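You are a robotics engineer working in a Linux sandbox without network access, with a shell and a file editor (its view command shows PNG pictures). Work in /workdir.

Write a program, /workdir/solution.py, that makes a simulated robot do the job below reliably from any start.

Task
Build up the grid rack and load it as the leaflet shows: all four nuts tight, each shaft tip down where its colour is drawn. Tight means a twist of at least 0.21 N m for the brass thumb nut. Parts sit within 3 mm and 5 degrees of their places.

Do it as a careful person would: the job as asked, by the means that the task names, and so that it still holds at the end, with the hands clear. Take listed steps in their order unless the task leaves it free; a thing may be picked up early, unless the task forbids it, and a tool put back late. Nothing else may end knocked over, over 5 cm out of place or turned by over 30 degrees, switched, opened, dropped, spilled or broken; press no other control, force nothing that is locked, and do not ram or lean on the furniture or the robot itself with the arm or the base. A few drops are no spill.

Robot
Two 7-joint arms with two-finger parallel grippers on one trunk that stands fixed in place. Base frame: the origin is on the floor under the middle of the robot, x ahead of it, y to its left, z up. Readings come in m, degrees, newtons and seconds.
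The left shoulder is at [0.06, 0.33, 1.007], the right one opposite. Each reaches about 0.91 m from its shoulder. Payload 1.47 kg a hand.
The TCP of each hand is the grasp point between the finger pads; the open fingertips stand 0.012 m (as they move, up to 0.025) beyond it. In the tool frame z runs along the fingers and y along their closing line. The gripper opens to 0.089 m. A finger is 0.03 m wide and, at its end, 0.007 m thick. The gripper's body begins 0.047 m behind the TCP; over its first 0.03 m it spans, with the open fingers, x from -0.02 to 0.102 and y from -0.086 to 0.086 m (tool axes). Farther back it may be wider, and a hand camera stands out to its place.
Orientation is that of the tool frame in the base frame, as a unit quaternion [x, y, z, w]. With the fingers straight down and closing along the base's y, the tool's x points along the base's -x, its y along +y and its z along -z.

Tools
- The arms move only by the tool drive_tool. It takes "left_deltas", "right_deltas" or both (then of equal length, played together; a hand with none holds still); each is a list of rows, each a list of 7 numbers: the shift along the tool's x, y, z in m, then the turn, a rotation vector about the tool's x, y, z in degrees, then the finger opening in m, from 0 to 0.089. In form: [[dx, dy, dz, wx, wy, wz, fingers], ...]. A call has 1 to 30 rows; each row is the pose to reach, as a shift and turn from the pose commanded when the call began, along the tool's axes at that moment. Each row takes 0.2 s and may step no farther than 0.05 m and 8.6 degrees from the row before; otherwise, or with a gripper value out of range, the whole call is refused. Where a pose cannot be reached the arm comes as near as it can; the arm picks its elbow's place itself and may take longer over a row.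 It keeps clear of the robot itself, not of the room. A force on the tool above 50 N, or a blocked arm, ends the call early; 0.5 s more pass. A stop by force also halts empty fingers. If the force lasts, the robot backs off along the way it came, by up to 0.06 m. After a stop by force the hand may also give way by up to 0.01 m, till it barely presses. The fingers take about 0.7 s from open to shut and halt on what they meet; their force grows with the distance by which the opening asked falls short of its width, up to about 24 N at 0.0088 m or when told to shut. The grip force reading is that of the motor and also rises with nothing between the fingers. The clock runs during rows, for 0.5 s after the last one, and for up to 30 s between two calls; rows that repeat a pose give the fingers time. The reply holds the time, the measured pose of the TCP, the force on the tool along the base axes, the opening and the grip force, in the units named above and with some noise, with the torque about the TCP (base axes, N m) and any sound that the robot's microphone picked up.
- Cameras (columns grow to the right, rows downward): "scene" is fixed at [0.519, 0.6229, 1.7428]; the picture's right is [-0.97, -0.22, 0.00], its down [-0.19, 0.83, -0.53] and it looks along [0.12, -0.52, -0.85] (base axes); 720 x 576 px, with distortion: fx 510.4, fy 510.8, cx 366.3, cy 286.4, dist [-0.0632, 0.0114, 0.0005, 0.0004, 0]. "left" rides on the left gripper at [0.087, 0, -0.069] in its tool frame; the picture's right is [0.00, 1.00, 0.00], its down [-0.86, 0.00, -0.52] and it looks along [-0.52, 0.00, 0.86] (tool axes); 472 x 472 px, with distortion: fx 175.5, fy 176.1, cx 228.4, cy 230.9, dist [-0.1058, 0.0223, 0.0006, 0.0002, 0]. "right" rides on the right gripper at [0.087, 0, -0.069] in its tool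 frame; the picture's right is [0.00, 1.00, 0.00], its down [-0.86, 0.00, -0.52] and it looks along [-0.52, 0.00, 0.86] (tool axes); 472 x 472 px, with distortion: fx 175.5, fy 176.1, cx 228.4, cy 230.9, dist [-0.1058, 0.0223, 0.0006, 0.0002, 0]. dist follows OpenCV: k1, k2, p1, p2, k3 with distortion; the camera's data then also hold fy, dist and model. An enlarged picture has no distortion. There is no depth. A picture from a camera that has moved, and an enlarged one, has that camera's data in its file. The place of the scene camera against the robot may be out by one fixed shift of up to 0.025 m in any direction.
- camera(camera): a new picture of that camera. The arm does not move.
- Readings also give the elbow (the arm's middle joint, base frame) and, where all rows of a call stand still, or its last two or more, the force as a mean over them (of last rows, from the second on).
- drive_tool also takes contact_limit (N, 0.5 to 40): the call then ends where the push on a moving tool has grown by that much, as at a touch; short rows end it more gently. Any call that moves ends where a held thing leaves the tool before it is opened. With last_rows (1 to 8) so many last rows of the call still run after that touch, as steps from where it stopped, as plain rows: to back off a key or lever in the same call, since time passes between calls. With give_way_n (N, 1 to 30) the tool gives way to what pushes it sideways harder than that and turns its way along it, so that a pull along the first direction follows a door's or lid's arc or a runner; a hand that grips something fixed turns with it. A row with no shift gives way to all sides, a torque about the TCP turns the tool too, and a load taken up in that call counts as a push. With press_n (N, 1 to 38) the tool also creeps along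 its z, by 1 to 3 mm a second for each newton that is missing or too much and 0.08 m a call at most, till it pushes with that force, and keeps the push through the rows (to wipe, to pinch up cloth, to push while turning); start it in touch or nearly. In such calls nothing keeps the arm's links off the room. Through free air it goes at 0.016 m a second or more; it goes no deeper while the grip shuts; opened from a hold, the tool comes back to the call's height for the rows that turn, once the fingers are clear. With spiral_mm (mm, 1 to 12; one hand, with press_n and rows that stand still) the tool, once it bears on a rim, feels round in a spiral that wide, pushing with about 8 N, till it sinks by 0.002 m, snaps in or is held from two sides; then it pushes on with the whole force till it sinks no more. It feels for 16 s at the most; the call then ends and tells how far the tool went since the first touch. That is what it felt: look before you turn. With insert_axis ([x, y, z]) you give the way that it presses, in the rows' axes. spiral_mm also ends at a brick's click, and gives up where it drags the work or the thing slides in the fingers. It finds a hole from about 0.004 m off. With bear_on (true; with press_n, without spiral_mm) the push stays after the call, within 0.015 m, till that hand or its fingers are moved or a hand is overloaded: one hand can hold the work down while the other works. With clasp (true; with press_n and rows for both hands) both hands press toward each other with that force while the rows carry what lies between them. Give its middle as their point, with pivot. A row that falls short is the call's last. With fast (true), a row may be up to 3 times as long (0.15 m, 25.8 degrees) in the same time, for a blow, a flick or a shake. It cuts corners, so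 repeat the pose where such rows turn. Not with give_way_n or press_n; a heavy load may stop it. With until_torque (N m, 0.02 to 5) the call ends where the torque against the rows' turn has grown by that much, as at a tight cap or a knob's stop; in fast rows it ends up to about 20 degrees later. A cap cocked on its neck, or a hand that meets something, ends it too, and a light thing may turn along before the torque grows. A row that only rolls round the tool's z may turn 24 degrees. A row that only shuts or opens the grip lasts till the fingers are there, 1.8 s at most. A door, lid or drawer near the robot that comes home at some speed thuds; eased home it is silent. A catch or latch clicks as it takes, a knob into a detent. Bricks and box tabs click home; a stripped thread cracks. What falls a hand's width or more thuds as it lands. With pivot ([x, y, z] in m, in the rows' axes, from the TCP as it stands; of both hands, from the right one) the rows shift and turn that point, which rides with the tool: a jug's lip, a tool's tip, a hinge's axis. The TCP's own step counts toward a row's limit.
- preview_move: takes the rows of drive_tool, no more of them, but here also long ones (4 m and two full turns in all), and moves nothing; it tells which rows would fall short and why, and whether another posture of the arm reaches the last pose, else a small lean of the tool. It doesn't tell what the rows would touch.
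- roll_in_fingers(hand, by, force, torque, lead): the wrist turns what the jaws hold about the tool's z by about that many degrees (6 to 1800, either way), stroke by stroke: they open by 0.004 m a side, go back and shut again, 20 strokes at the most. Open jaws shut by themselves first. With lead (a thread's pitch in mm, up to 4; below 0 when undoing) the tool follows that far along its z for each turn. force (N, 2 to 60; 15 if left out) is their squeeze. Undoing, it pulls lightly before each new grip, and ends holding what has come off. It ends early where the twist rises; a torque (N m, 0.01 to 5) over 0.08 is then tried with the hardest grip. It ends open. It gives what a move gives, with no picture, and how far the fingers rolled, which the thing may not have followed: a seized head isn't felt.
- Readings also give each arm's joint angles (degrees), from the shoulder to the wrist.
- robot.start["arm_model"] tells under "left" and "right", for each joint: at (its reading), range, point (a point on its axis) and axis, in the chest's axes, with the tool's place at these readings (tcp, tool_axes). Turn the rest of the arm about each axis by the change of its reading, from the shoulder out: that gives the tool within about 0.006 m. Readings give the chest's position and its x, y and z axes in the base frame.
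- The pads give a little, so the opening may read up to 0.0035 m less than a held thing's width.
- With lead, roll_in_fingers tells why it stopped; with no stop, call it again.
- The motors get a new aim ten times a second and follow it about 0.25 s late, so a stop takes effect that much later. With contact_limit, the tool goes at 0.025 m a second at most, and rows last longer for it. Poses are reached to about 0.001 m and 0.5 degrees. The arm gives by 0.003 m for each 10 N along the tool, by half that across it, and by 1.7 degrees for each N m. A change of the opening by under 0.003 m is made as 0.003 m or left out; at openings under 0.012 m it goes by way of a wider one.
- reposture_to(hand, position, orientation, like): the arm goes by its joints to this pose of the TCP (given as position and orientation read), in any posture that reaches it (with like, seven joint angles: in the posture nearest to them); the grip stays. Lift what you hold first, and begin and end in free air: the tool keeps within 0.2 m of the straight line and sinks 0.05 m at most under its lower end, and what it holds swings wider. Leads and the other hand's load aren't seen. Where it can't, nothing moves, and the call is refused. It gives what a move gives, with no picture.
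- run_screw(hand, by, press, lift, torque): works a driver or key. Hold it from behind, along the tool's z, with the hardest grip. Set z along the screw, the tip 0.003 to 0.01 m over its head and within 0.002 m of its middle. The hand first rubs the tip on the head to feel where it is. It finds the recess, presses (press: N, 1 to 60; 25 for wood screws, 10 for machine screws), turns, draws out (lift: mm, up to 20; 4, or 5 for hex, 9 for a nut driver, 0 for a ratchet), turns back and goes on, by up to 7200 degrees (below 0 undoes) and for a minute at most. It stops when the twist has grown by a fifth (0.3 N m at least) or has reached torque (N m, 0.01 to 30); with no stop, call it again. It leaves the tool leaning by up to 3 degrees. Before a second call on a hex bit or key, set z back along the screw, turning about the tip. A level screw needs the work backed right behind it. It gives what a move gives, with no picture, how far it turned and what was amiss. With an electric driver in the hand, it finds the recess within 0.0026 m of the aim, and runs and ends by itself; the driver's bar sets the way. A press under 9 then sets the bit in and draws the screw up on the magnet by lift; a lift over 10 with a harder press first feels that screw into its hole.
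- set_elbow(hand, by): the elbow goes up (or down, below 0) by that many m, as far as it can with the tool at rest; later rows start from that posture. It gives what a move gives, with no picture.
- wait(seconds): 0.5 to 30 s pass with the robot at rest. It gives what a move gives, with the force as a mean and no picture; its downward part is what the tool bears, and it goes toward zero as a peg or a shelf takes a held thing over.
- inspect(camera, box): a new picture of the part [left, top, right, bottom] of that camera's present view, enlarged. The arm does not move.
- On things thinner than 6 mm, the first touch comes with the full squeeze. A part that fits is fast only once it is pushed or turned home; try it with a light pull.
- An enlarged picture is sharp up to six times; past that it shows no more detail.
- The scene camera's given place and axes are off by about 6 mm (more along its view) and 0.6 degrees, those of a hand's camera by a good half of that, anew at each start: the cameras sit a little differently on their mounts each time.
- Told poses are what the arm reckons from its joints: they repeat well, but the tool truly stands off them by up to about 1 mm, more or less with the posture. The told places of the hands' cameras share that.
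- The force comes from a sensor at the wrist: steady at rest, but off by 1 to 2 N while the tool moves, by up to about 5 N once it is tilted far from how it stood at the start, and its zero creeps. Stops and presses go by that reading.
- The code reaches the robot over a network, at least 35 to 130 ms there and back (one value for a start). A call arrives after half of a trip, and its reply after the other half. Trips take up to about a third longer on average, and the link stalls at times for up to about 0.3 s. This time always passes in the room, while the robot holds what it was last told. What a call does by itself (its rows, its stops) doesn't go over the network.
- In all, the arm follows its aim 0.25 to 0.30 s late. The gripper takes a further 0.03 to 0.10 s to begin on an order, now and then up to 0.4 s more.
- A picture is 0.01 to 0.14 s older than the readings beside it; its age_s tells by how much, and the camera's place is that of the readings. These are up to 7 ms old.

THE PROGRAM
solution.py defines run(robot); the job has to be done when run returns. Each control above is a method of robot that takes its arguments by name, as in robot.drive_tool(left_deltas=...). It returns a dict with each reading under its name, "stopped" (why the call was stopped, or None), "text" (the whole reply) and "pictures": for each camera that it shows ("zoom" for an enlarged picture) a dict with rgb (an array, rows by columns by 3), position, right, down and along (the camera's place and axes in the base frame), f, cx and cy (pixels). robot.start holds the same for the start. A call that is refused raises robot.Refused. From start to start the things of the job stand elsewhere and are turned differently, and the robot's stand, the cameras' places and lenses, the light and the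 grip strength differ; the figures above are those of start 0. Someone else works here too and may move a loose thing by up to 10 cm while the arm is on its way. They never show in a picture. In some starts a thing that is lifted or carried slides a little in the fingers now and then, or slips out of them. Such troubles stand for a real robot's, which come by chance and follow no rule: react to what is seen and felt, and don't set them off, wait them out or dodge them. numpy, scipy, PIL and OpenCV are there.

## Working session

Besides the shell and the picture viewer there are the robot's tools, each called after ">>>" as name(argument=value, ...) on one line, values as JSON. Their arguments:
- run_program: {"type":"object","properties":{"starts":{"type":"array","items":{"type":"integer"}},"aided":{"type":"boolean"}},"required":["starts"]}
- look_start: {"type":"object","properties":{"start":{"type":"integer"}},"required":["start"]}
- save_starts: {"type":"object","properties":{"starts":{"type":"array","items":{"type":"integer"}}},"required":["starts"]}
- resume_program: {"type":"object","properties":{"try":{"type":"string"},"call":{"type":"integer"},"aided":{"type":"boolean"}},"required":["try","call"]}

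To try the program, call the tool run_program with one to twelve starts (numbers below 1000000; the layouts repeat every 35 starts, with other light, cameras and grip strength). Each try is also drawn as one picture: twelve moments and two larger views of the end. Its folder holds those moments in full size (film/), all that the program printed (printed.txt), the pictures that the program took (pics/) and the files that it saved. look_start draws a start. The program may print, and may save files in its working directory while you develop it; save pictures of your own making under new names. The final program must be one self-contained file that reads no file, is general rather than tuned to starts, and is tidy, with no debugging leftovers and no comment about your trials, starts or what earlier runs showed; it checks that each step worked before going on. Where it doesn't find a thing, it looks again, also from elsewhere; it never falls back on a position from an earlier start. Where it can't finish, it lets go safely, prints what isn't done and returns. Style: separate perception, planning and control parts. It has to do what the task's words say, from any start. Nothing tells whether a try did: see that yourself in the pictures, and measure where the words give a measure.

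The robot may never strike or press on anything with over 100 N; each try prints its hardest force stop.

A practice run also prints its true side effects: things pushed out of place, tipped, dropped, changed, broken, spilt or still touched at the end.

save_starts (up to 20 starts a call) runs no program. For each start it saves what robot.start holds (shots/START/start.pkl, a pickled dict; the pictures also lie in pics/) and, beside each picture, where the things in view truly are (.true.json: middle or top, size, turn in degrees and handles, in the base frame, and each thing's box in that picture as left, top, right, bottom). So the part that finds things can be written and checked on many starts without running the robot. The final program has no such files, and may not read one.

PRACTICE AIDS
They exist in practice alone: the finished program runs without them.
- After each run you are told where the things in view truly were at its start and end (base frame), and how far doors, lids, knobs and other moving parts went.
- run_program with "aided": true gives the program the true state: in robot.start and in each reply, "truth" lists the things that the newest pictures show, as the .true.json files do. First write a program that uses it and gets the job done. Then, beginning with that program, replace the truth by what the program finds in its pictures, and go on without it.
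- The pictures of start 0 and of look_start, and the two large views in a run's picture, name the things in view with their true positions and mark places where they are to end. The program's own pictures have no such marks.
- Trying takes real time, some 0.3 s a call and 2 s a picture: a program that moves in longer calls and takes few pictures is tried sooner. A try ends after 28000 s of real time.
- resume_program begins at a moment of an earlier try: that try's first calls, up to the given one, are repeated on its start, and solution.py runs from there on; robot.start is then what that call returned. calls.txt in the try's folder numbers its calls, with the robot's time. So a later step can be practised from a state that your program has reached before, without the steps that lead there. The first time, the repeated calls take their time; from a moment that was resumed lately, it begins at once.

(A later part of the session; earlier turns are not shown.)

>>> run_program(starts=[700,702,704,707,710,713,716,719,721,724,727,731])

```text
start 700: the program ran to its end; ended at 2341 s after 1038 calls; force stops 0; side effects: none; picture: runs/043_start700/film.png
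truly, at the start (base frame, m): grid plate middle [0.73, 0.41, 0.763], turned -90.0 degrees; tall spacer middle [0.582, 0.487, 0.799], turned -90.0 degrees; tall spacer middle [0.582, 0.422, 0.799], turned -90.0 degrees; tall spacer middle [0.582, 0.357, 0.799], turned -90.0 degrees; tall spacer middle [0.582, 0.292, 0.799], turned -90.0 degrees; red banded shaft middle [0.66, -0.14, 0.78], turned 0.0 degrees; blue banded shaft middle [0.66, -0.198, 0.78], turned 0.0 degrees; blue banded shaft middle [0.66, -0.256, 0.78], turned 0.0 degrees; red banded shaft middle [0.66, -0.314, 0.78], turned 0.0 degrees; blue banded shaft middle [0.66, -0.372, 0.78], turned 0.0 degrees; red banded shaft middle [0.66, -0.43, 0.78], turned 0.0 degrees; brass thumb nut middle [0.561, 0.2, 0.747], turned 134.0 degrees; brass thumb nut middle [0.583, 0.147, 0.747], turned 173.0 degrees; brass thumb nut middle [0.55, -0.004, 0.747], turned -95.0 degrees; brass thumb nut middle [0.819, -0.169, 0.747], turned 11.0 degrees
truly, at the end (base frame, m): grid plate middle [0.721, 0.079, 0.888], turned -90.0 degrees; tall spacer middle [0.646, 0.199, 0.834], turned -88.0 degrees; tall spacer middle [0.646, -0.039, 0.834], turned -132.0 degrees; tall spacer middle [0.793, -0.039, 0.834], turned -118.0 degrees; red banded shaft middle [0.762, 0.001, 0.848], turned 101.0 degrees; blue banded shaft middle [0.761, 0.081, 0.848], turned 107.0 degrees; blue banded shaft middle [0.762, 0.159, 0.848], turned 152.0 degrees; red banded shaft middle [0.678, 0.001, 0.848], turned 138.0 degrees; blue banded shaft middle [0.679, 0.079, 0.848], turned 144.0 degrees; red banded shaft middle [0.679, 0.159, 0.848], turned 110.0 degrees; brass thumb nut middle [0.794, 0.199, 0.897], turned 108.0 degrees; brass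 thumb nut middle [0.646, 0.199, 0.897], turned -171.0 degrees; brass thumb nut middle [0.646, -0.039, 0.897], turned -120.0 degrees; brass thumb nut middle [0.794, -0.039, 0.897], turned 7.0 degrees
end 15

start 702: the program ran to its end; ended at 2386 s after 1111 calls; force stops 0; side effects: none; picture: runs/043_start702/film.png
truly, at the start (base frame, m): grid plate middle [0.73, 0.41, 0.763], turned -90.0 degrees; tall spacer middle [0.582, 0.487, 0.799], turned -90.0 degrees; tall spacer middle [0.582, 0.422, 0.799], turned -90.0 degrees; tall spacer middle [0.582, 0.357, 0.799], turned -90.0 degrees; tall spacer middle [0.582, 0.292, 0.799], turned -90.0 degrees; red banded shaft middle [0.66, -0.14, 0.78], turned 0.0 degrees; blue banded shaft middle [0.66, -0.198, 0.78], turned 0.0 degrees; blue banded shaft middle [0.66, -0.256, 0.78], turned 0.0 degrees; red banded shaft middle [0.66, -0.314, 0.78], turned 0.0 degrees; blue banded shaft middle [0.66, -0.372, 0.78], turned 0.0 degrees; red banded shaft middle [0.66, -0.43, 0.78], turned 0.0 degrees; brass thumb nut middle [0.58, 0.055, 0.747], turned -98.0 degrees; brass thumb nut middle [0.563, 0.199, 0.747], turned -115.0 degrees; brass thumb nut middle [0.583, 0.25, 0.747], turned -79.0 degrees; brass thumb nut middle [0.572, -0.026, 0.747], turned -33.0 degrees
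truly, at the end (base frame, m): grid plate middle [0.719, 0.08, 0.888], turned -90.0 degrees; tall spacer middle [0.646, 0.199, 0.834], turned -88.0 degrees; tall spacer middle [0.646, -0.039, 0.834], turned -132.0 degrees; tall spacer middle [0.794, -0.04, 0.834], turned -118.0 degrees; red banded shaft middle [0.762, 0.001, 0.848], turned 101.0 degrees; blue banded shaft middle [0.762, 0.079, 0.848], turned 108.0 degrees; blue banded shaft middle [0.762, 0.159, 0.848], turned 152.0 degrees; red banded shaft middle [0.678, 0.001, 0.848], turned 139.0 degrees; blue banded shaft middle [0.68, 0.079, 0.848], turned 143.0 degrees; red banded shaft middle [0.679, 0.159, 0.848], turned 110.0 degrees; brass thumb nut middle [0.646, -0.039, 0.897], turned -127.0 degrees; brass thumb nut middle [0.646, 0.199, 0.897], turned -112.0 degrees; brass thumb nut middle [0.794, -0.039, 0.897], turned -72.0 degrees
end 15

start 704: the program ran to its end; ended at 3934 s after 1432 calls; force stops 0; side effects: none; picture: runs/043_start704/film.png
truly, at the start (base frame, m): grid plate middle [0.73, 0.41, 0.763], turned -90.0 degrees; tall spacer middle [0.582, 0.487, 0.799], turned -90.0 degrees; tall spacer middle [0.582, 0.422, 0.799], turned -90.0 degrees; tall spacer middle [0.582, 0.357, 0.799], turned -90.0 degrees; tall spacer middle [0.582, 0.292, 0.799], turned -90.0 degrees; red banded shaft middle [0.66, -0.14, 0.78], turned 0.0 degrees; blue banded shaft middle [0.66, -0.198, 0.78], turned 0.0 degrees; blue banded shaft middle [0.66, -0.256, 0.78], turned 0.0 degrees; red banded shaft middle [0.66, -0.314, 0.78], turned 0.0 degrees; blue banded shaft middle [0.66, -0.372, 0.78], turned 0.0 degrees; red banded shaft middle [0.66, -0.43, 0.78], turned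 0.0 degrees; brass thumb nut middle [0.604, -0.081, 0.747], turned 122.0 degrees; brass thumb nut middle [0.554, 0.119, 0.747], turned -82.0 degrees; brass thumb nut middle [0.83, 0.102, 0.748], turned 55.0 degrees; brass thumb nut middle [0.578, -0.024, 0.747], turned -152.0 degrees
truly, at the end (base frame, m): grid plate middle [0.73, 0.41, 0.763], turned -90.0 degrees; tall spacer middle [0.582, 0.487, 0.799], turned -90.0 degrees; tall spacer middle [0.582, 0.422, 0.799], turned -90.0 degrees; tall spacer middle [0.699, 0.259, 0.752], turned -92.0 degrees; tall spacer middle [0.794, -0.039, 0.834], turned -127.0 degrees; red banded shaft middle [0.66, -0.14, 0.78], turned 0.0 degrees; blue banded shaft middle [0.66, -0.198, 0.78], turned 0.0 degrees; blue banded shaft middle [0.66, -0.256, 0.78], turned 0.0 degrees; red banded shaft middle [0.66, -0.314, 0.78], turned 0.0 degrees; blue banded shaft middle [0.66, -0.372, 0.78], turned 0.0 degrees; red banded shaft middle [0.66, -0.43, 0.78], turned 0.0 degrees; brass thumb nut middle [0.604, -0.081, 0.747], turned 122.0 degrees; brass thumb nut middle [0.554, 0.119, 0.747], turned -82.0 degrees; brass thumb nut middle [0.573, 0.182, 0.747], turned 1.0 degrees; brass thumb nut middle [0.578, -0.024, 0.747], turned -152.0 degrees
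Stopped, as there is no room to take or to shift the spacer. Not done:
end 1

start 707: the program ran to its end; ended at 2394 s after 1086 calls; force stops 0; side effects: none; picture: runs/043_start707/film.png
truly, at the start (base frame, m): grid plate middle [0.73, 0.36, 0.763], turned -90.0 degrees; tall spacer middle [0.582, 0.437, 0.799], turned -90.0 degrees; tall spacer middle [0.582, 0.372, 0.799], turned -90.0 degrees; tall spacer middle [0.582, 0.307, 0.799], turned -90.0 degrees; tall spacer middle [0.582, 0.242, 0.799], turned -90.0 degrees; red banded shaft middle [0.66, -0.19, 0.78], turned 0.0 degrees; blue banded shaft middle [0.66, -0.248, 0.78], turned 0.0 degrees; blue banded shaft middle [0.66, -0.306, 0.78], turned 0.0 degrees; red banded shaft middle [0.66, -0.364, 0.78], turned 0.0 degrees; blue banded shaft middle [0.66, -0.422, 0.78], turned 0.0 degrees; red banded shaft middle [0.66, -0.48, 0.78], turned 0.0 degrees; brass thumb nut middle [0.576, 0.129, 0.747], turned 13.0 degrees; brass thumb nut middle [0.566, -0.081, 0.747], turned -51.0 degrees; brass thumb nut middle [0.551, 0.036, 0.747], turned -150.0 degrees; brass thumb nut middle [0.586, 0.192, 0.747], turned -141.0 degrees
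truly, at the end (base frame, m): grid plate middle [0.719, 0.03, 0.888], turned -90.0 degrees; tall spacer middle [0.646, 0.149, 0.834], turned -83.0 degrees; tall spacer middle [0.645, -0.089, 0.834], turned -136.0 degrees; tall spacer middle [0.795, 0.149, 0.834], turned -104.0 degrees; tall spacer middle [0.794, -0.089, 0.834], turned -130.0 degrees; red banded shaft middle [0.763, -0.049, 0.848], turned 98.0 degrees; blue banded shaft middle [0.762, 0.03, 0.848], turned 117.0 degrees; blue banded shaft middle [0.762, 0.108, 0.848], turned 149.0 degrees; red banded shaft middle [0.679, -0.049, 0.848], turned 135.0 degrees; blue banded shaft middle [0.68, 0.03, 0.848], turned 141.0 degrees; red banded shaft middle [0.679, 0.109, 0.848], turned 107.0 degrees; brass thumb nut middle [0.646, 0.149, 0.897], turned 24.0 degrees; brass thumb nut middle [0.794, -0.089, 0.897], turned -98.0 degrees; brass thumb nut middle [0.646, -0.089, 0.897], turned -178.0 degrees; brass thumb nut middle [0.794, 0.149, 0.897], turned 135.0 degrees
end 15

start 710: the program ran to its end; ended at 2588 s after 1161 calls; force stops 0; side effects: none; picture: runs/043_start710/film.png
truly, at the start (base frame, m): grid plate middle [0.73, 0.36, 0.763], turned -90.0 degrees; tall spacer middle [0.582, 0.437, 0.799], turned -90.0 degrees; tall spacer middle [0.582, 0.372, 0.799], turned -90.0 degrees; tall spacer middle [0.582, 0.307, 0.799], turned -90.0 degrees; tall spacer middle [0.582, 0.242, 0.799], turned -90.0 degrees; red banded shaft middle [0.66, -0.19, 0.78], turned 0.0 degrees; blue banded shaft middle [0.66, -0.248, 0.78], turned 0.0 degrees; blue banded shaft middle [0.66, -0.306, 0.78], turned 0.0 degrees; red banded shaft middle [0.66, -0.364, 0.78], turned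 0.0 degrees; blue banded shaft middle [0.66, -0.422, 0.78], turned 0.0 degrees; red banded shaft middle [0.66, -0.48, 0.78], turned 0.0 degrees; brass thumb nut middle [0.612, -0.02, 0.748], turned 37.0 degrees; brass thumb nut middle [0.567, 0.065, 0.747], turned -109.0 degrees; brass thumb nut middle [0.555, -0.104, 0.747], turned 99.0 degrees; brass thumb nut middle [0.54, 0.002, 0.747], turned 28.0 degrees
truly, at the end (base frame, m): grid plate middle [0.719, 0.031, 0.888], turned -90.0 degrees; tall spacer middle [0.646, 0.149, 0.834], turned -49.0 degrees; tall spacer middle [0.646, -0.088, 0.834], turned -126.0 degrees; tall spacer middle [0.794, -0.089, 0.834], turned -121.0 degrees; red banded shaft middle [0.762, -0.051, 0.848], turned 98.0 degrees; blue banded shaft middle [0.761, 0.03, 0.848], turned 102.0 degrees; blue banded shaft middle [0.761, 0.109, 0.848], turned 148.0 degrees; red banded shaft middle [0.679, -0.049, 0.848], turned -131.0 degrees; blue banded shaft middle [0.68, 0.03, 0.848], turned 145.0 degrees; red banded shaft middle [0.678, 0.108, 0.848], turned 106.0 degrees; brass thumb nut middle [0.646, -0.089, 0.897], turned 28.0 degrees; brass thumb nut middle [0.794, -0.089, 0.897], turned 65.0 degrees; brass thumb nut middle [0.646, 0.149, 0.897], turned 75.0 degrees
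end 15

start 713: the program ran to its end; ended at 2727 s after 1225 calls; force stops 0; side effects: none; picture: runs/043_start713/film.png
truly, at the start (base frame, m): grid plate middle [0.73, 0.36, 0.763], turned -90.0 degrees; tall spacer middle [0.582, 0.437, 0.799], turned -90.0 degrees; tall spacer middle [0.582, 0.372, 0.799], turned -90.0 degrees; tall spacer middle [0.582, 0.307, 0.799], turned -90.0 degrees; tall spacer middle [0.582, 0.242, 0.799], turned -90.0 degrees; red banded shaft middle [0.66, -0.19, 0.78], turned 0.0 degrees; blue banded shaft middle [0.66, -0.248, 0.78], turned 0.0 degrees; blue banded shaft middle [0.66, -0.306, 0.78], turned 0.0 degrees; red banded shaft middle [0.66, -0.364, 0.78], turned 0.0 degrees; blue banded shaft middle [0.66, -0.422, 0.78], turned 0.0 degrees; red banded shaft middle [0.66, -0.48, 0.78], turned 0.0 degrees; brass thumb nut middle [0.579, 0.124, 0.747], turned 158.0 degrees; brass thumb nut middle [0.544, 0.2, 0.747], turned 74.0 degrees; brass thumb nut middle [0.581, 0.049, 0.747], turned 176.0 degrees; brass thumb nut middle [0.571, -0.123, 0.747], turned -109.0 degrees
truly, at the end (base frame, m): grid plate middle [0.72, 0.031, 0.888], turned -90.0 degrees; tall spacer middle [0.646, 0.149, 0.834], turned -82.0 degrees; tall spacer middle [0.646, -0.089, 0.834], turned -126.0 degrees; tall spacer middle [0.794, 0.149, 0.834], turned -109.0 degrees; tall spacer middle [0.795, -0.089, 0.834], turned -120.0 degrees; red banded shaft middle [0.763, -0.05, 0.848], turned 97.0 degrees; blue banded shaft middle [0.763, 0.03, 0.848], turned 124.0 degrees; blue banded shaft middle [0.761, 0.109, 0.848], turned 148.0 degrees; red banded shaft middle [0.678, -0.049, 0.848], turned 171.0 degrees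; blue banded shaft middle [0.679, 0.031, 0.848], turned 141.0 degrees; red banded shaft middle [0.68, 0.11, 0.848], turned 106.0 degrees; brass thumb nut middle [0.646, 0.149, 0.897], turned 160.0 degrees; brass thumb nut middle [0.794, 0.149, 0.897], turned 17.0 degrees; brass thumb nut middle [0.646, -0.089, 0.897], turned -164.0 degrees; brass thumb nut middle [0.794, -0.089, 0.897], turned -138.0 degrees
end 15

start 716: the program ran to its end; ended at 2538 s after 1162 calls; force stops 0; side effects: none; picture: runs/043_start716/film.png
truly, at the start (base frame, m): grid plate middle [0.73, 0.46, 0.763], turned -90.0 degrees; tall spacer middle [0.582, 0.537, 0.799], turned -90.0 degrees; tall spacer middle [0.582, 0.472, 0.799], turned -90.0 degrees; tall spacer middle [0.582, 0.407, 0.799], turned -90.0 degrees; tall spacer middle [0.582, 0.342, 0.799], turned -90.0 degrees; red banded shaft middle [0.66, -0.09, 0.78], turned 0.0 degrees; blue banded shaft middle [0.66, -0.148, 0.78], turned 0.0 degrees; blue banded shaft middle [0.66, -0.206, 0.78], turned 0.0 degrees; red banded shaft middle [0.66, -0.264, 0.78], turned 0.0 degrees; blue banded shaft middle [0.66, -0.322, 0.78], turned 0.0 degrees; red banded shaft middle [0.66, -0.38, 0.78], turned 0.0 degrees; brass thumb nut middle [0.562, 0.159, 0.747], turned 175.0 degrees; brass thumb nut middle [0.819, 0.356, 0.747], turned 100.0 degrees; brass thumb nut middle [0.55, 0.039, 0.747], turned 118.0 degrees; brass thumb nut middle [0.607, 0.09, 0.748], turned 34.0 degrees
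truly, at the end (base frame, m): grid plate middle [0.72, 0.13, 0.888], turned -90.0 degrees; tall spacer middle [0.646, 0.249, 0.834], turned -83.0 degrees; tall spacer middle [0.647, 0.011, 0.834], turned -139.0 degrees; tall spacer middle [0.795, 0.249, 0.834], turned -106.0 degrees; tall spacer middle [0.794, 0.011, 0.834], turned -113.0 degrees; red banded shaft middle [0.76, 0.051, 0.848], turned 104.0 degrees; blue banded shaft middle [0.762, 0.13, 0.848], turned 110.0 degrees; blue banded shaft middle [0.762, 0.208, 0.848], turned 158.0 degrees; red banded shaft middle [0.679, 0.05, 0.848], turned 143.0 degrees; blue banded shaft middle [0.679, 0.131, 0.848], turned 148.0 degrees; red banded shaft middle [0.679, 0.208, 0.848], turned 116.0 degrees; brass thumb nut middle [0.794, 0.249, 0.897], turned 159.0 degrees; brass thumb nut middle [0.646, 0.249, 0.897], turned 124.0 degrees; brass thumb nut middle [0.794, 0.011, 0.897], turned 94.0 degrees; brass thumb nut middle [0.646, 0.011, 0.897], turned -22.0 degrees
end 15

start 719: the program ran to its end; ended at 2421 s after 1097 calls; force stops 0; side effects: none; picture: runs/043_start719/film.png
truly, at the start (base frame, m): grid plate middle [0.73, 0.41, 0.763], turned -90.0 degrees; tall spacer middle [0.582, 0.487, 0.799], turned -90.0 degrees; tall spacer middle [0.582, 0.422, 0.799], turned -90.0 degrees; tall spacer middle [0.582, 0.357, 0.799], turned -90.0 degrees; tall spacer middle [0.582, 0.292, 0.799], turned -90.0 degrees; red banded shaft middle [0.66, -0.14, 0.78], turned 0.0 degrees; blue banded shaft middle [0.66, -0.198, 0.78], turned 0.0 degrees; blue banded shaft middle [0.66, -0.256, 0.78], turned 0.0 degrees; red banded shaft middle [0.66, -0.314, 0.78], turned 0.0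 degrees; blue banded shaft middle [0.66, -0.372, 0.78], turned 0.0 degrees; red banded shaft middle [0.66, -0.43, 0.78], turned 0.0 degrees; brass thumb nut middle [0.863, 0.101, 0.747], turned -137.0 degrees; brass thumb nut middle [0.564, 0.087, 0.747], turned 162.0 degrees; brass thumb nut middle [0.598, 0.011, 0.747], turned -40.0 degrees; brass thumb nut middle [0.883, -0.116, 0.747], turned 48.0 degrees
truly, at the end (base frame, m): grid plate middle [0.72, 0.079, 0.888], turned -90.0 degrees; tall spacer middle [0.645, 0.199, 0.834], turned -88.0 degrees; tall spacer middle [0.646, -0.038, 0.834], turned -133.0 degrees; tall spacer middle [0.795, -0.039, 0.834], turned -117.0 degrees; red banded shaft middle [0.76, 0.002, 0.848], turned 102.0 degrees; blue banded shaft middle [0.762, 0.081, 0.848], turned 107.0 degrees; blue banded shaft middle [0.761, 0.16, 0.848], turned 157.0 degrees; red banded shaft middle [0.679, 0.001, 0.848], turned 139.0 degrees; blue banded shaft middle [0.679, 0.081, 0.848], turned 144.0 degrees; red banded shaft middle [0.679, 0.16, 0.848], turned 110.0 degrees; brass thumb nut middle [0.794, 0.199, 0.897], turned 173.0 degrees; brass thumb nut middle [0.646, 0.199, 0.897], turned -171.0 degrees; brass thumb nut middle [0.646, -0.039, 0.897], turned -56.0 degrees; brass thumb nut middle [0.794, -0.039, 0.897], turned 28.0 degrees
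end 15

start 721: the program ran to its end; ended at 2493 s after 1130 calls; force stops 0; side effects: none; picture: runs/043_start721/film.png
truly, at the start (base frame, m): grid plate middle [0.73, 0.46, 0.763], turned -90.0 degrees; tall spacer middle [0.582, 0.537, 0.799], turned -90.0 degrees; tall spacer middle [0.582, 0.472, 0.799], turned -90.0 degrees; tall spacer middle [0.582, 0.407, 0.799], turned -90.0 degrees; tall spacer middle [0.582, 0.342, 0.799], turned -90.0 degrees; red banded shaft middle [0.66, -0.09, 0.78], turned 0.0 degrees; blue banded shaft middle [0.66, -0.148, 0.78], turned 0.0 degrees; blue banded shaft middle [0.66, -0.206, 0.78], turned 0.0 degrees; red banded shaft middle [0.66, -0.264, 0.78], turned 0.0 degrees; blue banded shaft middle [0.66, -0.322, 0.78], turned 0.0 degrees; red banded shaft middle [0.66, -0.38, 0.78], turned 0.0 degrees; brass thumb nut middle [0.566, 0.22, 0.747], turned 102.0 degrees; brass thumb nut middle [0.58, 0.044, 0.747], turned 124.0 degrees; brass thumb nut middle [0.566, -0.01, 0.747], turned 19.0 degrees; brass thumb nut middle [0.885, -0.087, 0.747], turned -111.0 degrees
truly, at the end (base frame, m): grid plate middle [0.719, 0.13, 0.888], turned -90.0 degrees; tall spacer middle [0.646, 0.25, 0.834], turned -83.0 degrees; tall spacer middle [0.646, 0.011, 0.834], turned -138.0 degrees; tall spacer middle [0.795, 0.249, 0.834], turned -107.0 degrees; tall spacer middle [0.794, 0.012, 0.834], turned -114.0 degrees; red banded shaft middle [0.762, 0.051, 0.848], turned 105.0 degrees; blue banded shaft middle [0.761, 0.13, 0.848], turned 158.0 degrees; blue banded shaft middle [0.762, 0.209, 0.848], turned 159.0 degrees; red banded shaft middle [0.679, 0.051, 0.848], turned 142.0 degrees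; blue banded shaft middle [0.679, 0.131, 0.848], turned 152.0 degrees; red banded shaft middle [0.68, 0.209, 0.848], turned 115.0 degrees; brass thumb nut middle [0.794, 0.249, 0.897], turned 67.0 degrees; brass thumb nut middle [0.646, 0.249, 0.897], turned 152.0 degrees; brass thumb nut middle [0.646, 0.011, 0.897], turned -3.0 degrees
end 15

start 724: the program ran to its end; ended at 2593 s after 1248 calls; force stops 0; side effects: none; picture: runs/043_start724/film.png
truly, at the start (base frame, m): grid plate middle [0.78, 0.36, 0.763], turned -90.0 degrees; tall spacer middle [0.632, 0.437, 0.799], turned -90.0 degrees; tall spacer middle [0.632, 0.372, 0.799], turned -90.0 degrees; tall spacer middle [0.632, 0.307, 0.799], turned -90.0 degrees; tall spacer middle [0.632, 0.242, 0.799], turned -90.0 degrees; red banded shaft middle [0.71, -0.19, 0.78], turned 0.0 degrees; blue banded shaft middle [0.71, -0.248, 0.78], turned 0.0 degrees; blue banded shaft middle [0.71, -0.306, 0.78], turned 0.0 degrees; red banded shaft middle [0.71, -0.364, 0.78], turned 0.0 degrees; blue banded shaft middle [0.71, -0.422, 0.78], turned 0.0 degrees; red banded shaft middle [0.71, -0.48, 0.78], turned 0.0 degrees; brass thumb nut middle [0.617, 0.109, 0.747], turned -154.0 degrees; brass thumb nut middle [0.608, -0.034, 0.747], turned -3.0 degrees; brass thumb nut middle [0.631, -0.083, 0.747], turned 173.0 degrees; brass thumb nut middle [0.864, -0.254, 0.747], turned 56.0 degrees
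truly, at the end (base frame, m): grid plate middle [0.77, 0.03, 0.888], turned -90.0 degrees; tall spacer middle [0.696, -0.09, 0.834], turned -133.0 degrees; tall spacer middle [0.844, 0.148, 0.834], turned -103.0 degrees; tall spacer middle [0.844, -0.088, 0.834], turned -123.0 degrees; red banded shaft middle [0.813, -0.051, 0.848], turned 100.0 degrees; blue banded shaft middle [0.813, 0.029, 0.848], turned 104.0 degrees; blue banded shaft middle [0.812, 0.108, 0.848], turned 149.0 degrees; red banded shaft middle [0.73, -0.049, 0.848], turned 137.0 degrees; blue banded shaft middle [0.729, 0.03, 0.848], turned 140.0 degrees; red banded shaft middle [0.729, 0.108, 0.848], turned 108.0 degrees; brass thumb nut middle [0.844, 0.149, 0.897], turned -177.0 degrees; brass thumb nut middle [0.696, 0.149, 0.897], turned -23.0 degrees; brass thumb nut middle [0.696, -0.089, 0.897], turned 134.0 degrees; brass thumb nut middle [0.844, -0.089, 0.897], turned 67.0 degrees
end 15

start 727: the program ran to its end; ended at 3126 s after 1444 calls; force stops 0; side effects: none; picture: runs/043_start727/film.png
truly, at the start (base frame, m): grid plate middle [0.73, 0.41, 0.763], turned -90.0 degrees; tall spacer middle [0.582, 0.487, 0.799], turned -90.0 degrees; tall spacer middle [0.582, 0.422, 0.799], turned -90.0 degrees; tall spacer middle [0.582, 0.357, 0.799], turned -90.0 degrees; tall spacer middle [0.582, 0.292, 0.799], turned -90.0 degrees; red banded shaft middle [0.66, -0.14, 0.78], turned 0.0 degrees; blue banded shaft middle [0.66, -0.198, 0.78], turned 0.0 degrees; blue banded shaft middle [0.66, -0.256, 0.78], turned 0.0 degrees; red banded shaft middle [0.66, -0.314, 0.78], turned 0.0 degrees; blue banded shaft middle [0.66, -0.372, 0.78], turned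 0.0 degrees; red banded shaft middle [0.66, -0.43, 0.78], turned 0.0 degrees; brass thumb nut middle [0.701, 0.291, 0.747], turned -128.0 degrees; brass thumb nut middle [0.639, 0.292, 0.747], turned -6.0 degrees; brass thumb nut middle [0.612, 0.169, 0.748], turned -101.0 degrees; brass thumb nut middle [0.534, -0.114, 0.747], turned -44.0 degrees
truly, at the end (base frame, m): grid plate middle [0.719, 0.081, 0.888], turned -90.0 degrees; tall spacer middle [0.646, 0.2, 0.834], turned -88.0 degrees; tall spacer middle [0.646, -0.038, 0.834], turned -133.0 degrees; tall spacer middle [0.794, -0.039, 0.834], turned -128.0 degrees; red banded shaft middle [0.762, 0.0, 0.848], turned 102.0 degrees; blue banded shaft middle [0.761, 0.08, 0.848], turned 107.0 degrees; blue banded shaft middle [0.759, 0.163, 0.848], turned 159.0 degrees; red banded shaft middle [0.678, 0.001, 0.848], turned 99.0 degrees; blue banded shaft middle [0.68, 0.08, 0.848], turned 145.0 degrees; red banded shaft middle [0.68, 0.16, 0.848], turned 147.0 degrees; brass thumb nut middle [0.646, -0.039, 0.897], turned -163.0 degrees; brass thumb nut middle [0.646, 0.199, 0.897], turned -50.0 degrees; brass thumb nut middle [0.794, 0.199, 0.897], turned -131.0 degrees; brass thumb nut middle [0.794, -0.039, 0.897], turned -57.0 degrees
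end 15

start 731: the program ran to its end; ended at 2276 s after 1015 calls; force stops 0; side effects: none; picture: runs/043_start731/film.png
truly, at the start (base frame, m): grid plate middle [0.73, 0.41, 0.763], turned -90.0 degrees; tall spacer middle [0.582, 0.487, 0.799], turned -90.0 degrees; tall spacer middle [0.582, 0.422, 0.799], turned -90.0 degrees; tall spacer middle [0.582, 0.357, 0.799], turned -90.0 degrees; tall spacer middle [0.582, 0.292, 0.799], turned -90.0 degrees; red banded shaft middle [0.66, -0.14, 0.78], turned 0.0 degrees; blue banded shaft middle [0.66, -0.198, 0.78], turned 0.0 degrees; blue banded shaft middle [0.66, -0.256, 0.78], turned 0.0 degrees; red banded shaft middle [0.66, -0.314, 0.78], turned 0.0 degrees; blue banded shaft middle [0.66, -0.372, 0.78], turned 0.0 degrees; red banded shaft middle [0.66, -0.43, 0.78], turned 0.0 degrees; brass thumb nut middle [0.576, 0.211, 0.747], turned -122.0 degrees; brass thumb nut middle [0.572, 0.134, 0.747], turned -110.0 degrees; brass thumb nut middle [0.555, 0.019, 0.747], turned 79.0 degrees; brass thumb nut middle [0.576, -0.048, 0.747], turned 118.0 degrees
truly, at the end (base frame, m): grid plate middle [0.719, 0.08, 0.888], turned -90.0 degrees; tall spacer middle [0.646, 0.199, 0.834], turned -88.0 degrees; tall spacer middle [0.646, -0.039, 0.834], turned -132.0 degrees; tall spacer middle [0.795, 0.199, 0.834], turned -101.0 degrees; tall spacer middle [0.795, -0.039, 0.834], turned -117.0 degrees; red banded shaft middle [0.763, 0.001, 0.848], turned 102.0 degrees; blue banded shaft middle [0.762, 0.078, 0.848], turned 107.0 degrees; blue banded shaft middle [0.761, 0.159, 0.848], turned 156.0 degrees; red banded shaft middle [0.679, 0.001, 0.848], turned 139.0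 degrees; blue banded shaft middle [0.68, 0.079, 0.848], turned 146.0 degrees; red banded shaft middle [0.68, 0.159, 0.848], turned 112.0 degrees; brass thumb nut middle [0.794, 0.199, 0.897], turned -149.0 degrees; brass thumb nut middle [0.646, 0.199, 0.897], turned -91.0 degrees; brass thumb nut middle [0.646, -0.039, 0.897], turned 51.0 degrees; brass thumb nut middle [0.794, -0.039, 0.897], turned 91.0 degrees
end 15
```

```bash
cd /workdir; grep -nE "!!|== (seek|unload|drag)" runs/043_*/log.txt | cut -c10-170; grep -nE "== (review|centre_shaft)|shaft_offsets" runs/043_start727/log.txt | cut -c1-330; for d in runs/043_*; do stat -c '%y %n' $d/log.txt | cut -c12-19,36-; done
```

```text
start704/log.txt:76:== drag [nut[830.2, 101.1, 749.1] ax[0.0, 0.0, 1.0]]
start704/log.txt:88:== seek [nut [830.2, 101.1, 749.1]]
start704/log.txt:127:== seek [nut [573.3, 180.7, 749.2]]
start704/log.txt:204:!! present the spacer slipped out of the fingers
start704/log.txt:208:== seek [spacer [753.4, 233.4, 872.3]]
start704/log.txt:241:== drag [space[699.1, 258.9, 753.4] ax[1.0, -0.029, 0.008]]
start704/log.txt:242:!! drag there is no room to take or to shift the spacer
start704/log.txt:246:== seek [spacer [699.1, 258.9, 753.4]]
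start704/log.txt:271:== drag [space[699.3, 259.0, 753.2] ax[1.0, -0.029, 0.006]]
start704/log.txt:272:!! drag there is no room to take or to shift the spacer
start704/log.txt:276:== seek [spacer [699.3, 259.0, 753.2]]
start704/log.txt:590:== drag [space[699.3, 258.9, 753.2] ax[1.0, -0.029, 0.005]]
start704/log.txt:591:!! drag there is no room to take or to shift the spacer
start704/log.txt:595:== seek [spacer [699.3, 258.9, 753.2]]
start704/log.txt:924:== drag [space[699.3, 258.8, 753.2] ax[1.0, -0.029, 0.005]]
start704/log.txt:925:!! drag there is no room to take or to shift the spacer
start704/log.txt:929:== seek [spacer [699.3, 258.8, 753.2]]
start704/log.txt:1268:== drag [space[699.2, 258.9, 753.3] ax[1.0, -0.029, 0.006]]
start704/log.txt:1269:!! drag there is no room to take or to shift the spacer
start704/log.txt:1273:== seek [spacer [699.2, 258.9, 753.3]]
start704/log.txt:1587:== drag [space[699.2, 258.9, 753.1] ax[1.0, -0.03, 0.004]]
start704/log.txt:1588:!! drag there is no room to take or to shift the spacer
start704/log.txt:1592:== seek [spacer [699.2, 258.9, 753.1]]
start704/log.txt:1885:== drag [space[699.5, 258.8, 753.3] ax[1.0, -0.028, 0.007]]
start704/log.txt:1886:!! drag there is no room to take or to shift the spacer
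start704/log.txt:1890:== seek [spacer [699.5, 258.8, 753.3]]
start704/log.txt:2215:== drag [space[699.4, 258.7, 753.3] ax[1.0, -0.03, 0.007]]
start704/log.txt:2216:!! drag there is no room to take or to shift the spacer
start704/log.txt:2220:== seek [spacer [699.4, 258.7, 753.3]]
start704/log.txt:2534:== drag [space[699.4, 259.1, 753.0] ax[0.999, -0.032, 0.002]]
start704/log.txt:2535:!! drag there is no room to take or to shift the spacer
start707/log.txt:262:!! pick the nut was not where it had been
start707/log.txt:266:== seek [nut [566.0, -81.8, 747.8]]
start710/log.txt:181:!! present the spacer slipped out of the fingers
start710/log.txt:185:== seek [spacer [596.1, 152.5, 860.9]]
start710/log.txt:690:!! present the nut slipped out of the fingers
start710/log.txt:694:== seek [nut [591.3, 124.0, 800.8]]
start710/log.txt:1170:!! pick the red shaft slipped out of the fingers
start710/log.txt:1174:== seek [red shaft [659.0, -367.4, 813.5]]
start710/log.txt:1220:== seek [red shaft [565.8, -19.1, 764.9]]
start710/log.txt:1246:!! install the red shaft had to be moved first
start713/log.txt:124:!! present the spacer slipped out of the fingers
start713/log.txt:128:== seek [spacer [604.6, 309.7, 844.8]]
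start713/log.txt:583:!! present the nut slipped out of the fingers
start713/log.txt:587:== seek [nut [586.2, -22.6, 759.8]]
start713/log.txt:759:!! present the nut slipped out of the fingers
start713/log.txt:763:== seek [nut [601.2, 132.1, 934.3]]
start713/log.txt:1039:!! present the blue shaft slipped out of the fingers
start713/log.txt:1043:== seek [blue shaft [664.6, -239.5, 846.3]]
start713/log.txt:1296:!! pick the red shaft slipped out of the fingers
start713/log.txt:1300:== seek [red shaft [660.1, -367.6, 812.6]]
start716/log.txt:657:== seek [nut [721.0, 428.6, 781.5]]
start716/log.txt:688:!! pick the nut was not where it had been
start716/log.txt:692:== seek [nut [819.0, 356.4, 748.3]]
start719/log.txt:94:== seek [nut [574.2, 206.3, 748.3]]
start721/log.txt:397:!! present the nut slipped out of the fingers
start721/log.txt:401:== seek [nut [588.8, 272.2, 762.7]]
start721/log.txt:870:!! pick the blue shaft slipped out of the fingers
start721/log.txt:874:== seek [blue shaft [663.8, -146.7, 822.3]]
start721/log.txt:1091:!! insert_shaft the blue shaft did not go in
start721/log.txt:1111:!! present the blue shaft keeps sliding in the fingers
start721/log.txt:1113:== unload [Hand]
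start727/log.txt:297:!! present the nut slipped out of the fingers
start727/log.txt:301:== seek [nut [621.7, -93.5, 783.3]]
start727/log.txt:330:== drag [nut[622.7, -102.6, 754.1] ax[-0.075, -0.997, 0.004]]
start727/log.txt:345:== seek [nut [622.7, -102.6, 754.1]]
start727/log.txt:373:!! install the nut had to be moved first
start727/log.txt:381:== drag [nut[604.3, -97.7, 754.1] ax[0.513, -0.858, 0.023]]
start727/log.txt:396:== seek [nut [604.3, -97.7, 754.1]]
start727/log.txt:423:!! install the nut had to be moved first
start727/log.txt:431:== drag [nut[585.7, -95.0, 754.1] ax[0.749, -0.662, 0.036]]
start727/log.txt:444:== seek [nut [585.7, -95.0, 754.1]]
start727/log.txt:471:!! install the nut had to be moved first
start727/log.txt:479:== drag [nut[585.8, -94.8, 754.1] ax[0.751, -0.659, 0.034]]
start727/log.txt:493:== seek [nut [585.8, -94.8, 754.1]]
start727/log.txt:520:!! install the nut had to be moved first
start727/log.txt:809:== seek [nut [720.4, 380.8, 782.9]]
start727/log.txt:969:== seek [nut [719.9, 380.4, 780.1]]
start727/log.txt:1769:!! present the red shaft slipped out of the fingers
start727/log.txt:1773:== seek [red shaft [698.8, -234.0, 886.9]]
1192:== centre_shaft [red shaft [761.0, 2.1, 940.9] P([762.4, -2.4, 928.4] z[0.614, -0.287, -0.735])]
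1202:>> shaft_offsets  -> [[-0.3,-0.3,-0.0],[0.1,-1.3,-0.0],[0.3,-2.1,-0.0]] 0.7s
1219:>> shaft_offsets  -> [[0.9,0.5,-0.0],[1.3,-0.5,-0.0],[1.6,-1.4,-0.0]] 0.5s
1236:>> shaft_offsets  -> [[0.6,-0.1,-0.0],[0.7,-0.8,-0.0],[0.7,-1.3,-0.0]] 0.4s
1303:== centre_shaft [blue shaft [760.9, 81.2, 940.9] P([759.5, 78.3, 924.8] z[0.675, -0.239, -0.698])]
1313:>> shaft_offsets  -> [[-2.5,0.5,-0.0],[-2.7,0.2,-0.0],[-2.9,0.0,-0.0]] 0.8s
1330:>> shaft_offsets  -> [[0.1,-0.2,-0.0],[-0.0,-0.6,-0.0],[-0.1,-0.8,-0.0]] 0.4s
1414:== centre_shaft [blue shaft [760.8, 160.3, 940.9] P([766.3, 155.3, 938.8] z[0.653, -0.16, -0.74])]
1424:>> shaft_offsets  -> [[0.7,1.9,-0.0],[0.6,1.6,-0.0],[0.6,1.3,-0.0]] 0.6s
1441:>> shaft_offsets  -> [[-0.9,3.0,-0.0],[-0.9,2.7,-0.0],[-0.9,2.5,-0.0]] 0.4s
1458:>> shaft_offsets  -> [[-0.6,1.6,-0.0],[-0.3,2.6,-0.0],[-0.1,3.3,-0.0]] 0.3s
1475:>> shaft_offsets  -> [[-1.2,1.9,-0.0],[-0.8,2.8,-0.0],[-0.4,3.7,-0.0]] 0.4s
1492:>> shaft_offsets  -> [[-0.9,2.0,-0.0],[-0.2,2.5,-0.0],[0.4,3.0,-0.0]] 0.4s
1509:>> shaft_offsets  -> [[-0.9,-3.0,-0.0],[-0.4,-0.6,-0.0],[0.0,1.4,-0.0]] 0.4s
1526:>> shaft_offsets  -> [[-1.6,2.9,-0.0],[-1.8,2.8,-0.0],[-2.0,2.8,-0.0]] 0.4s
1600:== centre_shaft [red shaft [678.3, 2.1, 940.9] P([676.7, -0.4, 927.2] z[0.663, -0.349, -0.662])]
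1610:>> shaft_offsets  -> [[-2.7,1.1,-0.0],[-3.0,0.8,-0.0],[-3.2,0.5,-0.0]] 0.6s
1629:>> shaft_offsets  -> [[-0.2,0.3,-0.0],[-0.4,-0.0,-0.0],[-0.5,-0.3,-0.0]] 0.5s
1713:== centre_shaft [blue shaft [678.2, 81.2, 940.9] P([676.9, 78.6, 925.6] z[0.69, -0.284, -0.665])]
1727:>> shaft_offsets  -> [[-0.4,-0.8,-0.0],[-0.3,-1.6,-0.0],[-0.2,-2.3,-0.0]] 0.8s
1746:>> shaft_offsets  -> [[0.0,-0.2,-0.0],[0.3,-0.7,-0.0],[0.4,-1.2,-0.0]] 0.4s
1851:== centre_shaft [red shaft [678.1, 160.3, 940.9] P([676.8, 156.8, 925.8] z[0.74, -0.2, -0.642])]
1865:>> shaft_offsets  -> [[-0.7,-1.0,-0.0],[-0.8,-1.3,-0.0],[-0.9,-1.6,-0.0]] 0.8s
1884:>> shaft_offsets  -> [[1.0,1.3,-0.0],[1.1,0.9,-0.0],[1.1,0.6,-0.0]] 0.6s
1888:== review []
03:58:38 runs/043_start700/log.txt
03:58:39 runs/043_start702/log.txt
04:30:34 runs/043_start704/log.txt
04:00:41 runs/043_start707/log.txt
04:01:37 runs/043_start710/log.txt
04:07:27 runs/043_start713/log.txt
04:02:06 runs/043_start716/log.txt
04:01:04 runs/043_start719/log.txt
04:01:57 runs/043_start721/log.txt
04:04:18 runs/043_start724/log.txt
04:11:50 runs/043_start727/log.txt
03:58:27 runs/043_start731/log.txt
```

```bash
cd /workdir; grep -n -A75 "def shaft_offsets" src/e_job.py; grep -n -A40 "def review" src/e_job.py
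```

```text
706:    def shaft_offsets(self, kind, seat):
707-        """How far the cap, the flange and the middle of the shaft in a cell lie off the cell's axis; or None."""
708-        self.overlook(seat, 0.11)
709-        front = self.eyes["left"].zoom(seat - UP * 0.02, 0.04)
710-        cap = self.top_from_above(kind, seat)
711-        if cap is None or abs(cap[2] - seat[2]) > 0.006:
712-            return None
713-        return (cap - np.outer((0.0, HEAD_LENGTH, SHAFT_LENGTH / 2), find_axis(front, kind, cap)) - seat) * [1, 1, 0]
714-
715-    def centre_shaft(self, kind, seat, release):
716-        """Shifts a shaft till its flange lies flat in the middle of its cell, taking it again where it was let go."""
717-        hand = self.hands["left"]
718-        for allowed in np.linspace(0.0014, 0.0026, 7):
719-            offsets = self.shaft_offsets(kind, seat)
720-            if offsets is None or np.linalg.norm(offsets, axis=1).max() < allowed:
721-                return
722-            hand.glide(shifted(release, UP * 0.035), step=0.015)
723-            if hand.feel_to(release, step=0.005) < 0.003 and hand.shut_on(2 * HEAD_RADIUS):
724-                forward = level(facing(release))
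725-                release = shifted(release, forward * (forward @ (hand.pose.p - release.p)) - np.clip(offsets[1], -0.003, 0.003))
726-                hand.float_to(shifted(hand.pose, UP * 0.003))
727-                hand.settle(shifted(release, UP * 0.002), 0.0005)
728-                hand.move(release, rest=1)
729-                release = Pose(np.append(hand.pose.p[:2], release.p[2]), release.R)
730-            hand.fingers(HEAD_OPENING)
731-            hand.float_to(shifted(release, UP * 0.045), step=0.015)
732-
733-    def load_cell(self, index):
734-        self.install(SHAFTS[self.colours[index]], (*CELLS[index], DECK_HEIGHT + HEAD_LENGTH), self.load_shaft)
735-
736-    def review(self):
737-        """Looks once more at each shaft's cap on the finished rack."""
738-        self.face("left", self.bench.at(0, 0, DECK_HEIGHT + HEAD_LENGTH), distance=0.22)
739-        for colour, seat in zip(self.colours, self.seats.values()):
740-            cap = self.top_near("left", SHAFTS[colour], seat, 0.008, 0.0)
741-            if cap is None or np.linalg.norm(cap - seat) > 0.007:
742-                raise Failure(f"a {colour} shaft is no longer seen in its place")
743-
744-    def steps(self):
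745-        """The leaflet's steps in their order, each as what it does, a method and its arguments."""
746-        yield "find the parts and read the leaflet", self.survey, ()
747-        yield "move the nuts out from behind the rack", self.free_nuts, ()
748-        for number, corner in enumerate(CORNERS, 1):
749-            yield f"fit spacer {number}", self.install, (SPACER, (*corner, SPACER_LENGTH), self.fit_spacer)
750-        yield "fit the grid plate", self.install, (PLATE, (0, 0, DECK_HEIGHT), self.fit_plate)
751-        for number, corner in enumerate(CORNERS, 1):
752-            place = (*corner, DECK_HEIGHT + NUT_HEIGHT)
753-            yield f"start nut {number}", self.install, (NUT, place, self.start_nut)
754-            yield f"tighten nut {number}", self.tighten, (place,)
755-        yield "measure the rack by its nuts", self.gauge, ()
756-        for index in range(len(CELLS)):
757-            yield f"load shaft {index + 1}", self.load_cell, (index,)
758-        yield "check the finished rack", self.review, ()
759-
760-    def work(self):
761-        steps = self.steps()
762-        for name, step, arguments in steps:
763-            try:
764-                self.persist(step, *arguments)
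765-            except Failure as failure:
766-                print(f"Stopped, as {failure}. Not done:", ", ".join([name, *(later[0] for later in steps)]))
767-        self.stand_clear()
768-
769-
770-def run(robot):
771-    Job(robot).work()
736:    def review(self):
737-        """Looks once more at each shaft's cap on the finished rack."""
738-        self.face("left", self.bench.at(0, 0, DECK_HEIGHT + HEAD_LENGTH), distance=0.22)
739-        for colour, seat in zip(self.colours, self.seats.values()):
740-            cap = self.top_near("left", SHAFTS[colour], seat, 0.008, 0.0)
741-            if cap is None or np.linalg.norm(cap - seat) > 0.007:
742-                raise Failure(f"a {colour} shaft is no longer seen in its place")
743-
744-    def steps(self):
745-        """The leaflet's steps in their order, each as what it does, a method and its arguments."""
746-        yield "find the parts and read the leaflet", self.survey, ()
747-        yield "move the nuts out from behind the rack", self.free_nuts, ()
748-        for number, corner in enumerate(CORNERS, 1):
749-            yield f"fit spacer {number}", self.install, (SPACER, (*corner, SPACER_LENGTH), self.fit_spacer)
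750-        yield "fit the grid plate", self.install, (PLATE, (0, 0, DECK_HEIGHT), self.fit_plate)
751-        for number, corner in enumerate(CORNERS, 1):
752-            place = (*corner, DECK_HEIGHT + NUT_HEIGHT)
753-            yield f"start nut {number}", self.install, (NUT, place, self.start_nut)
754-            yield f"tighten nut {number}", self.tighten, (place,)
755-        yield "measure the rack by its nuts", self.gauge, ()
756-        for index in range(len(CELLS)):
757-            yield f"load shaft {index + 1}", self.load_cell, (index,)
758-        yield "check the finished rack", self.review, ()
759-
760-    def work(self):
761-        steps = self.steps()
762-        for name, step, arguments in steps:
763-            try:
764-                self.persist(step, *arguments)
765-            except Failure as failure:
766-                print(f"Stopped, as {failure}. Not done:", ", ".join([name, *(later[0] for later in steps)]))
767-        self.stand_clear()
768-
769-
770-def run(robot):
771-    Job(robot).work()
```

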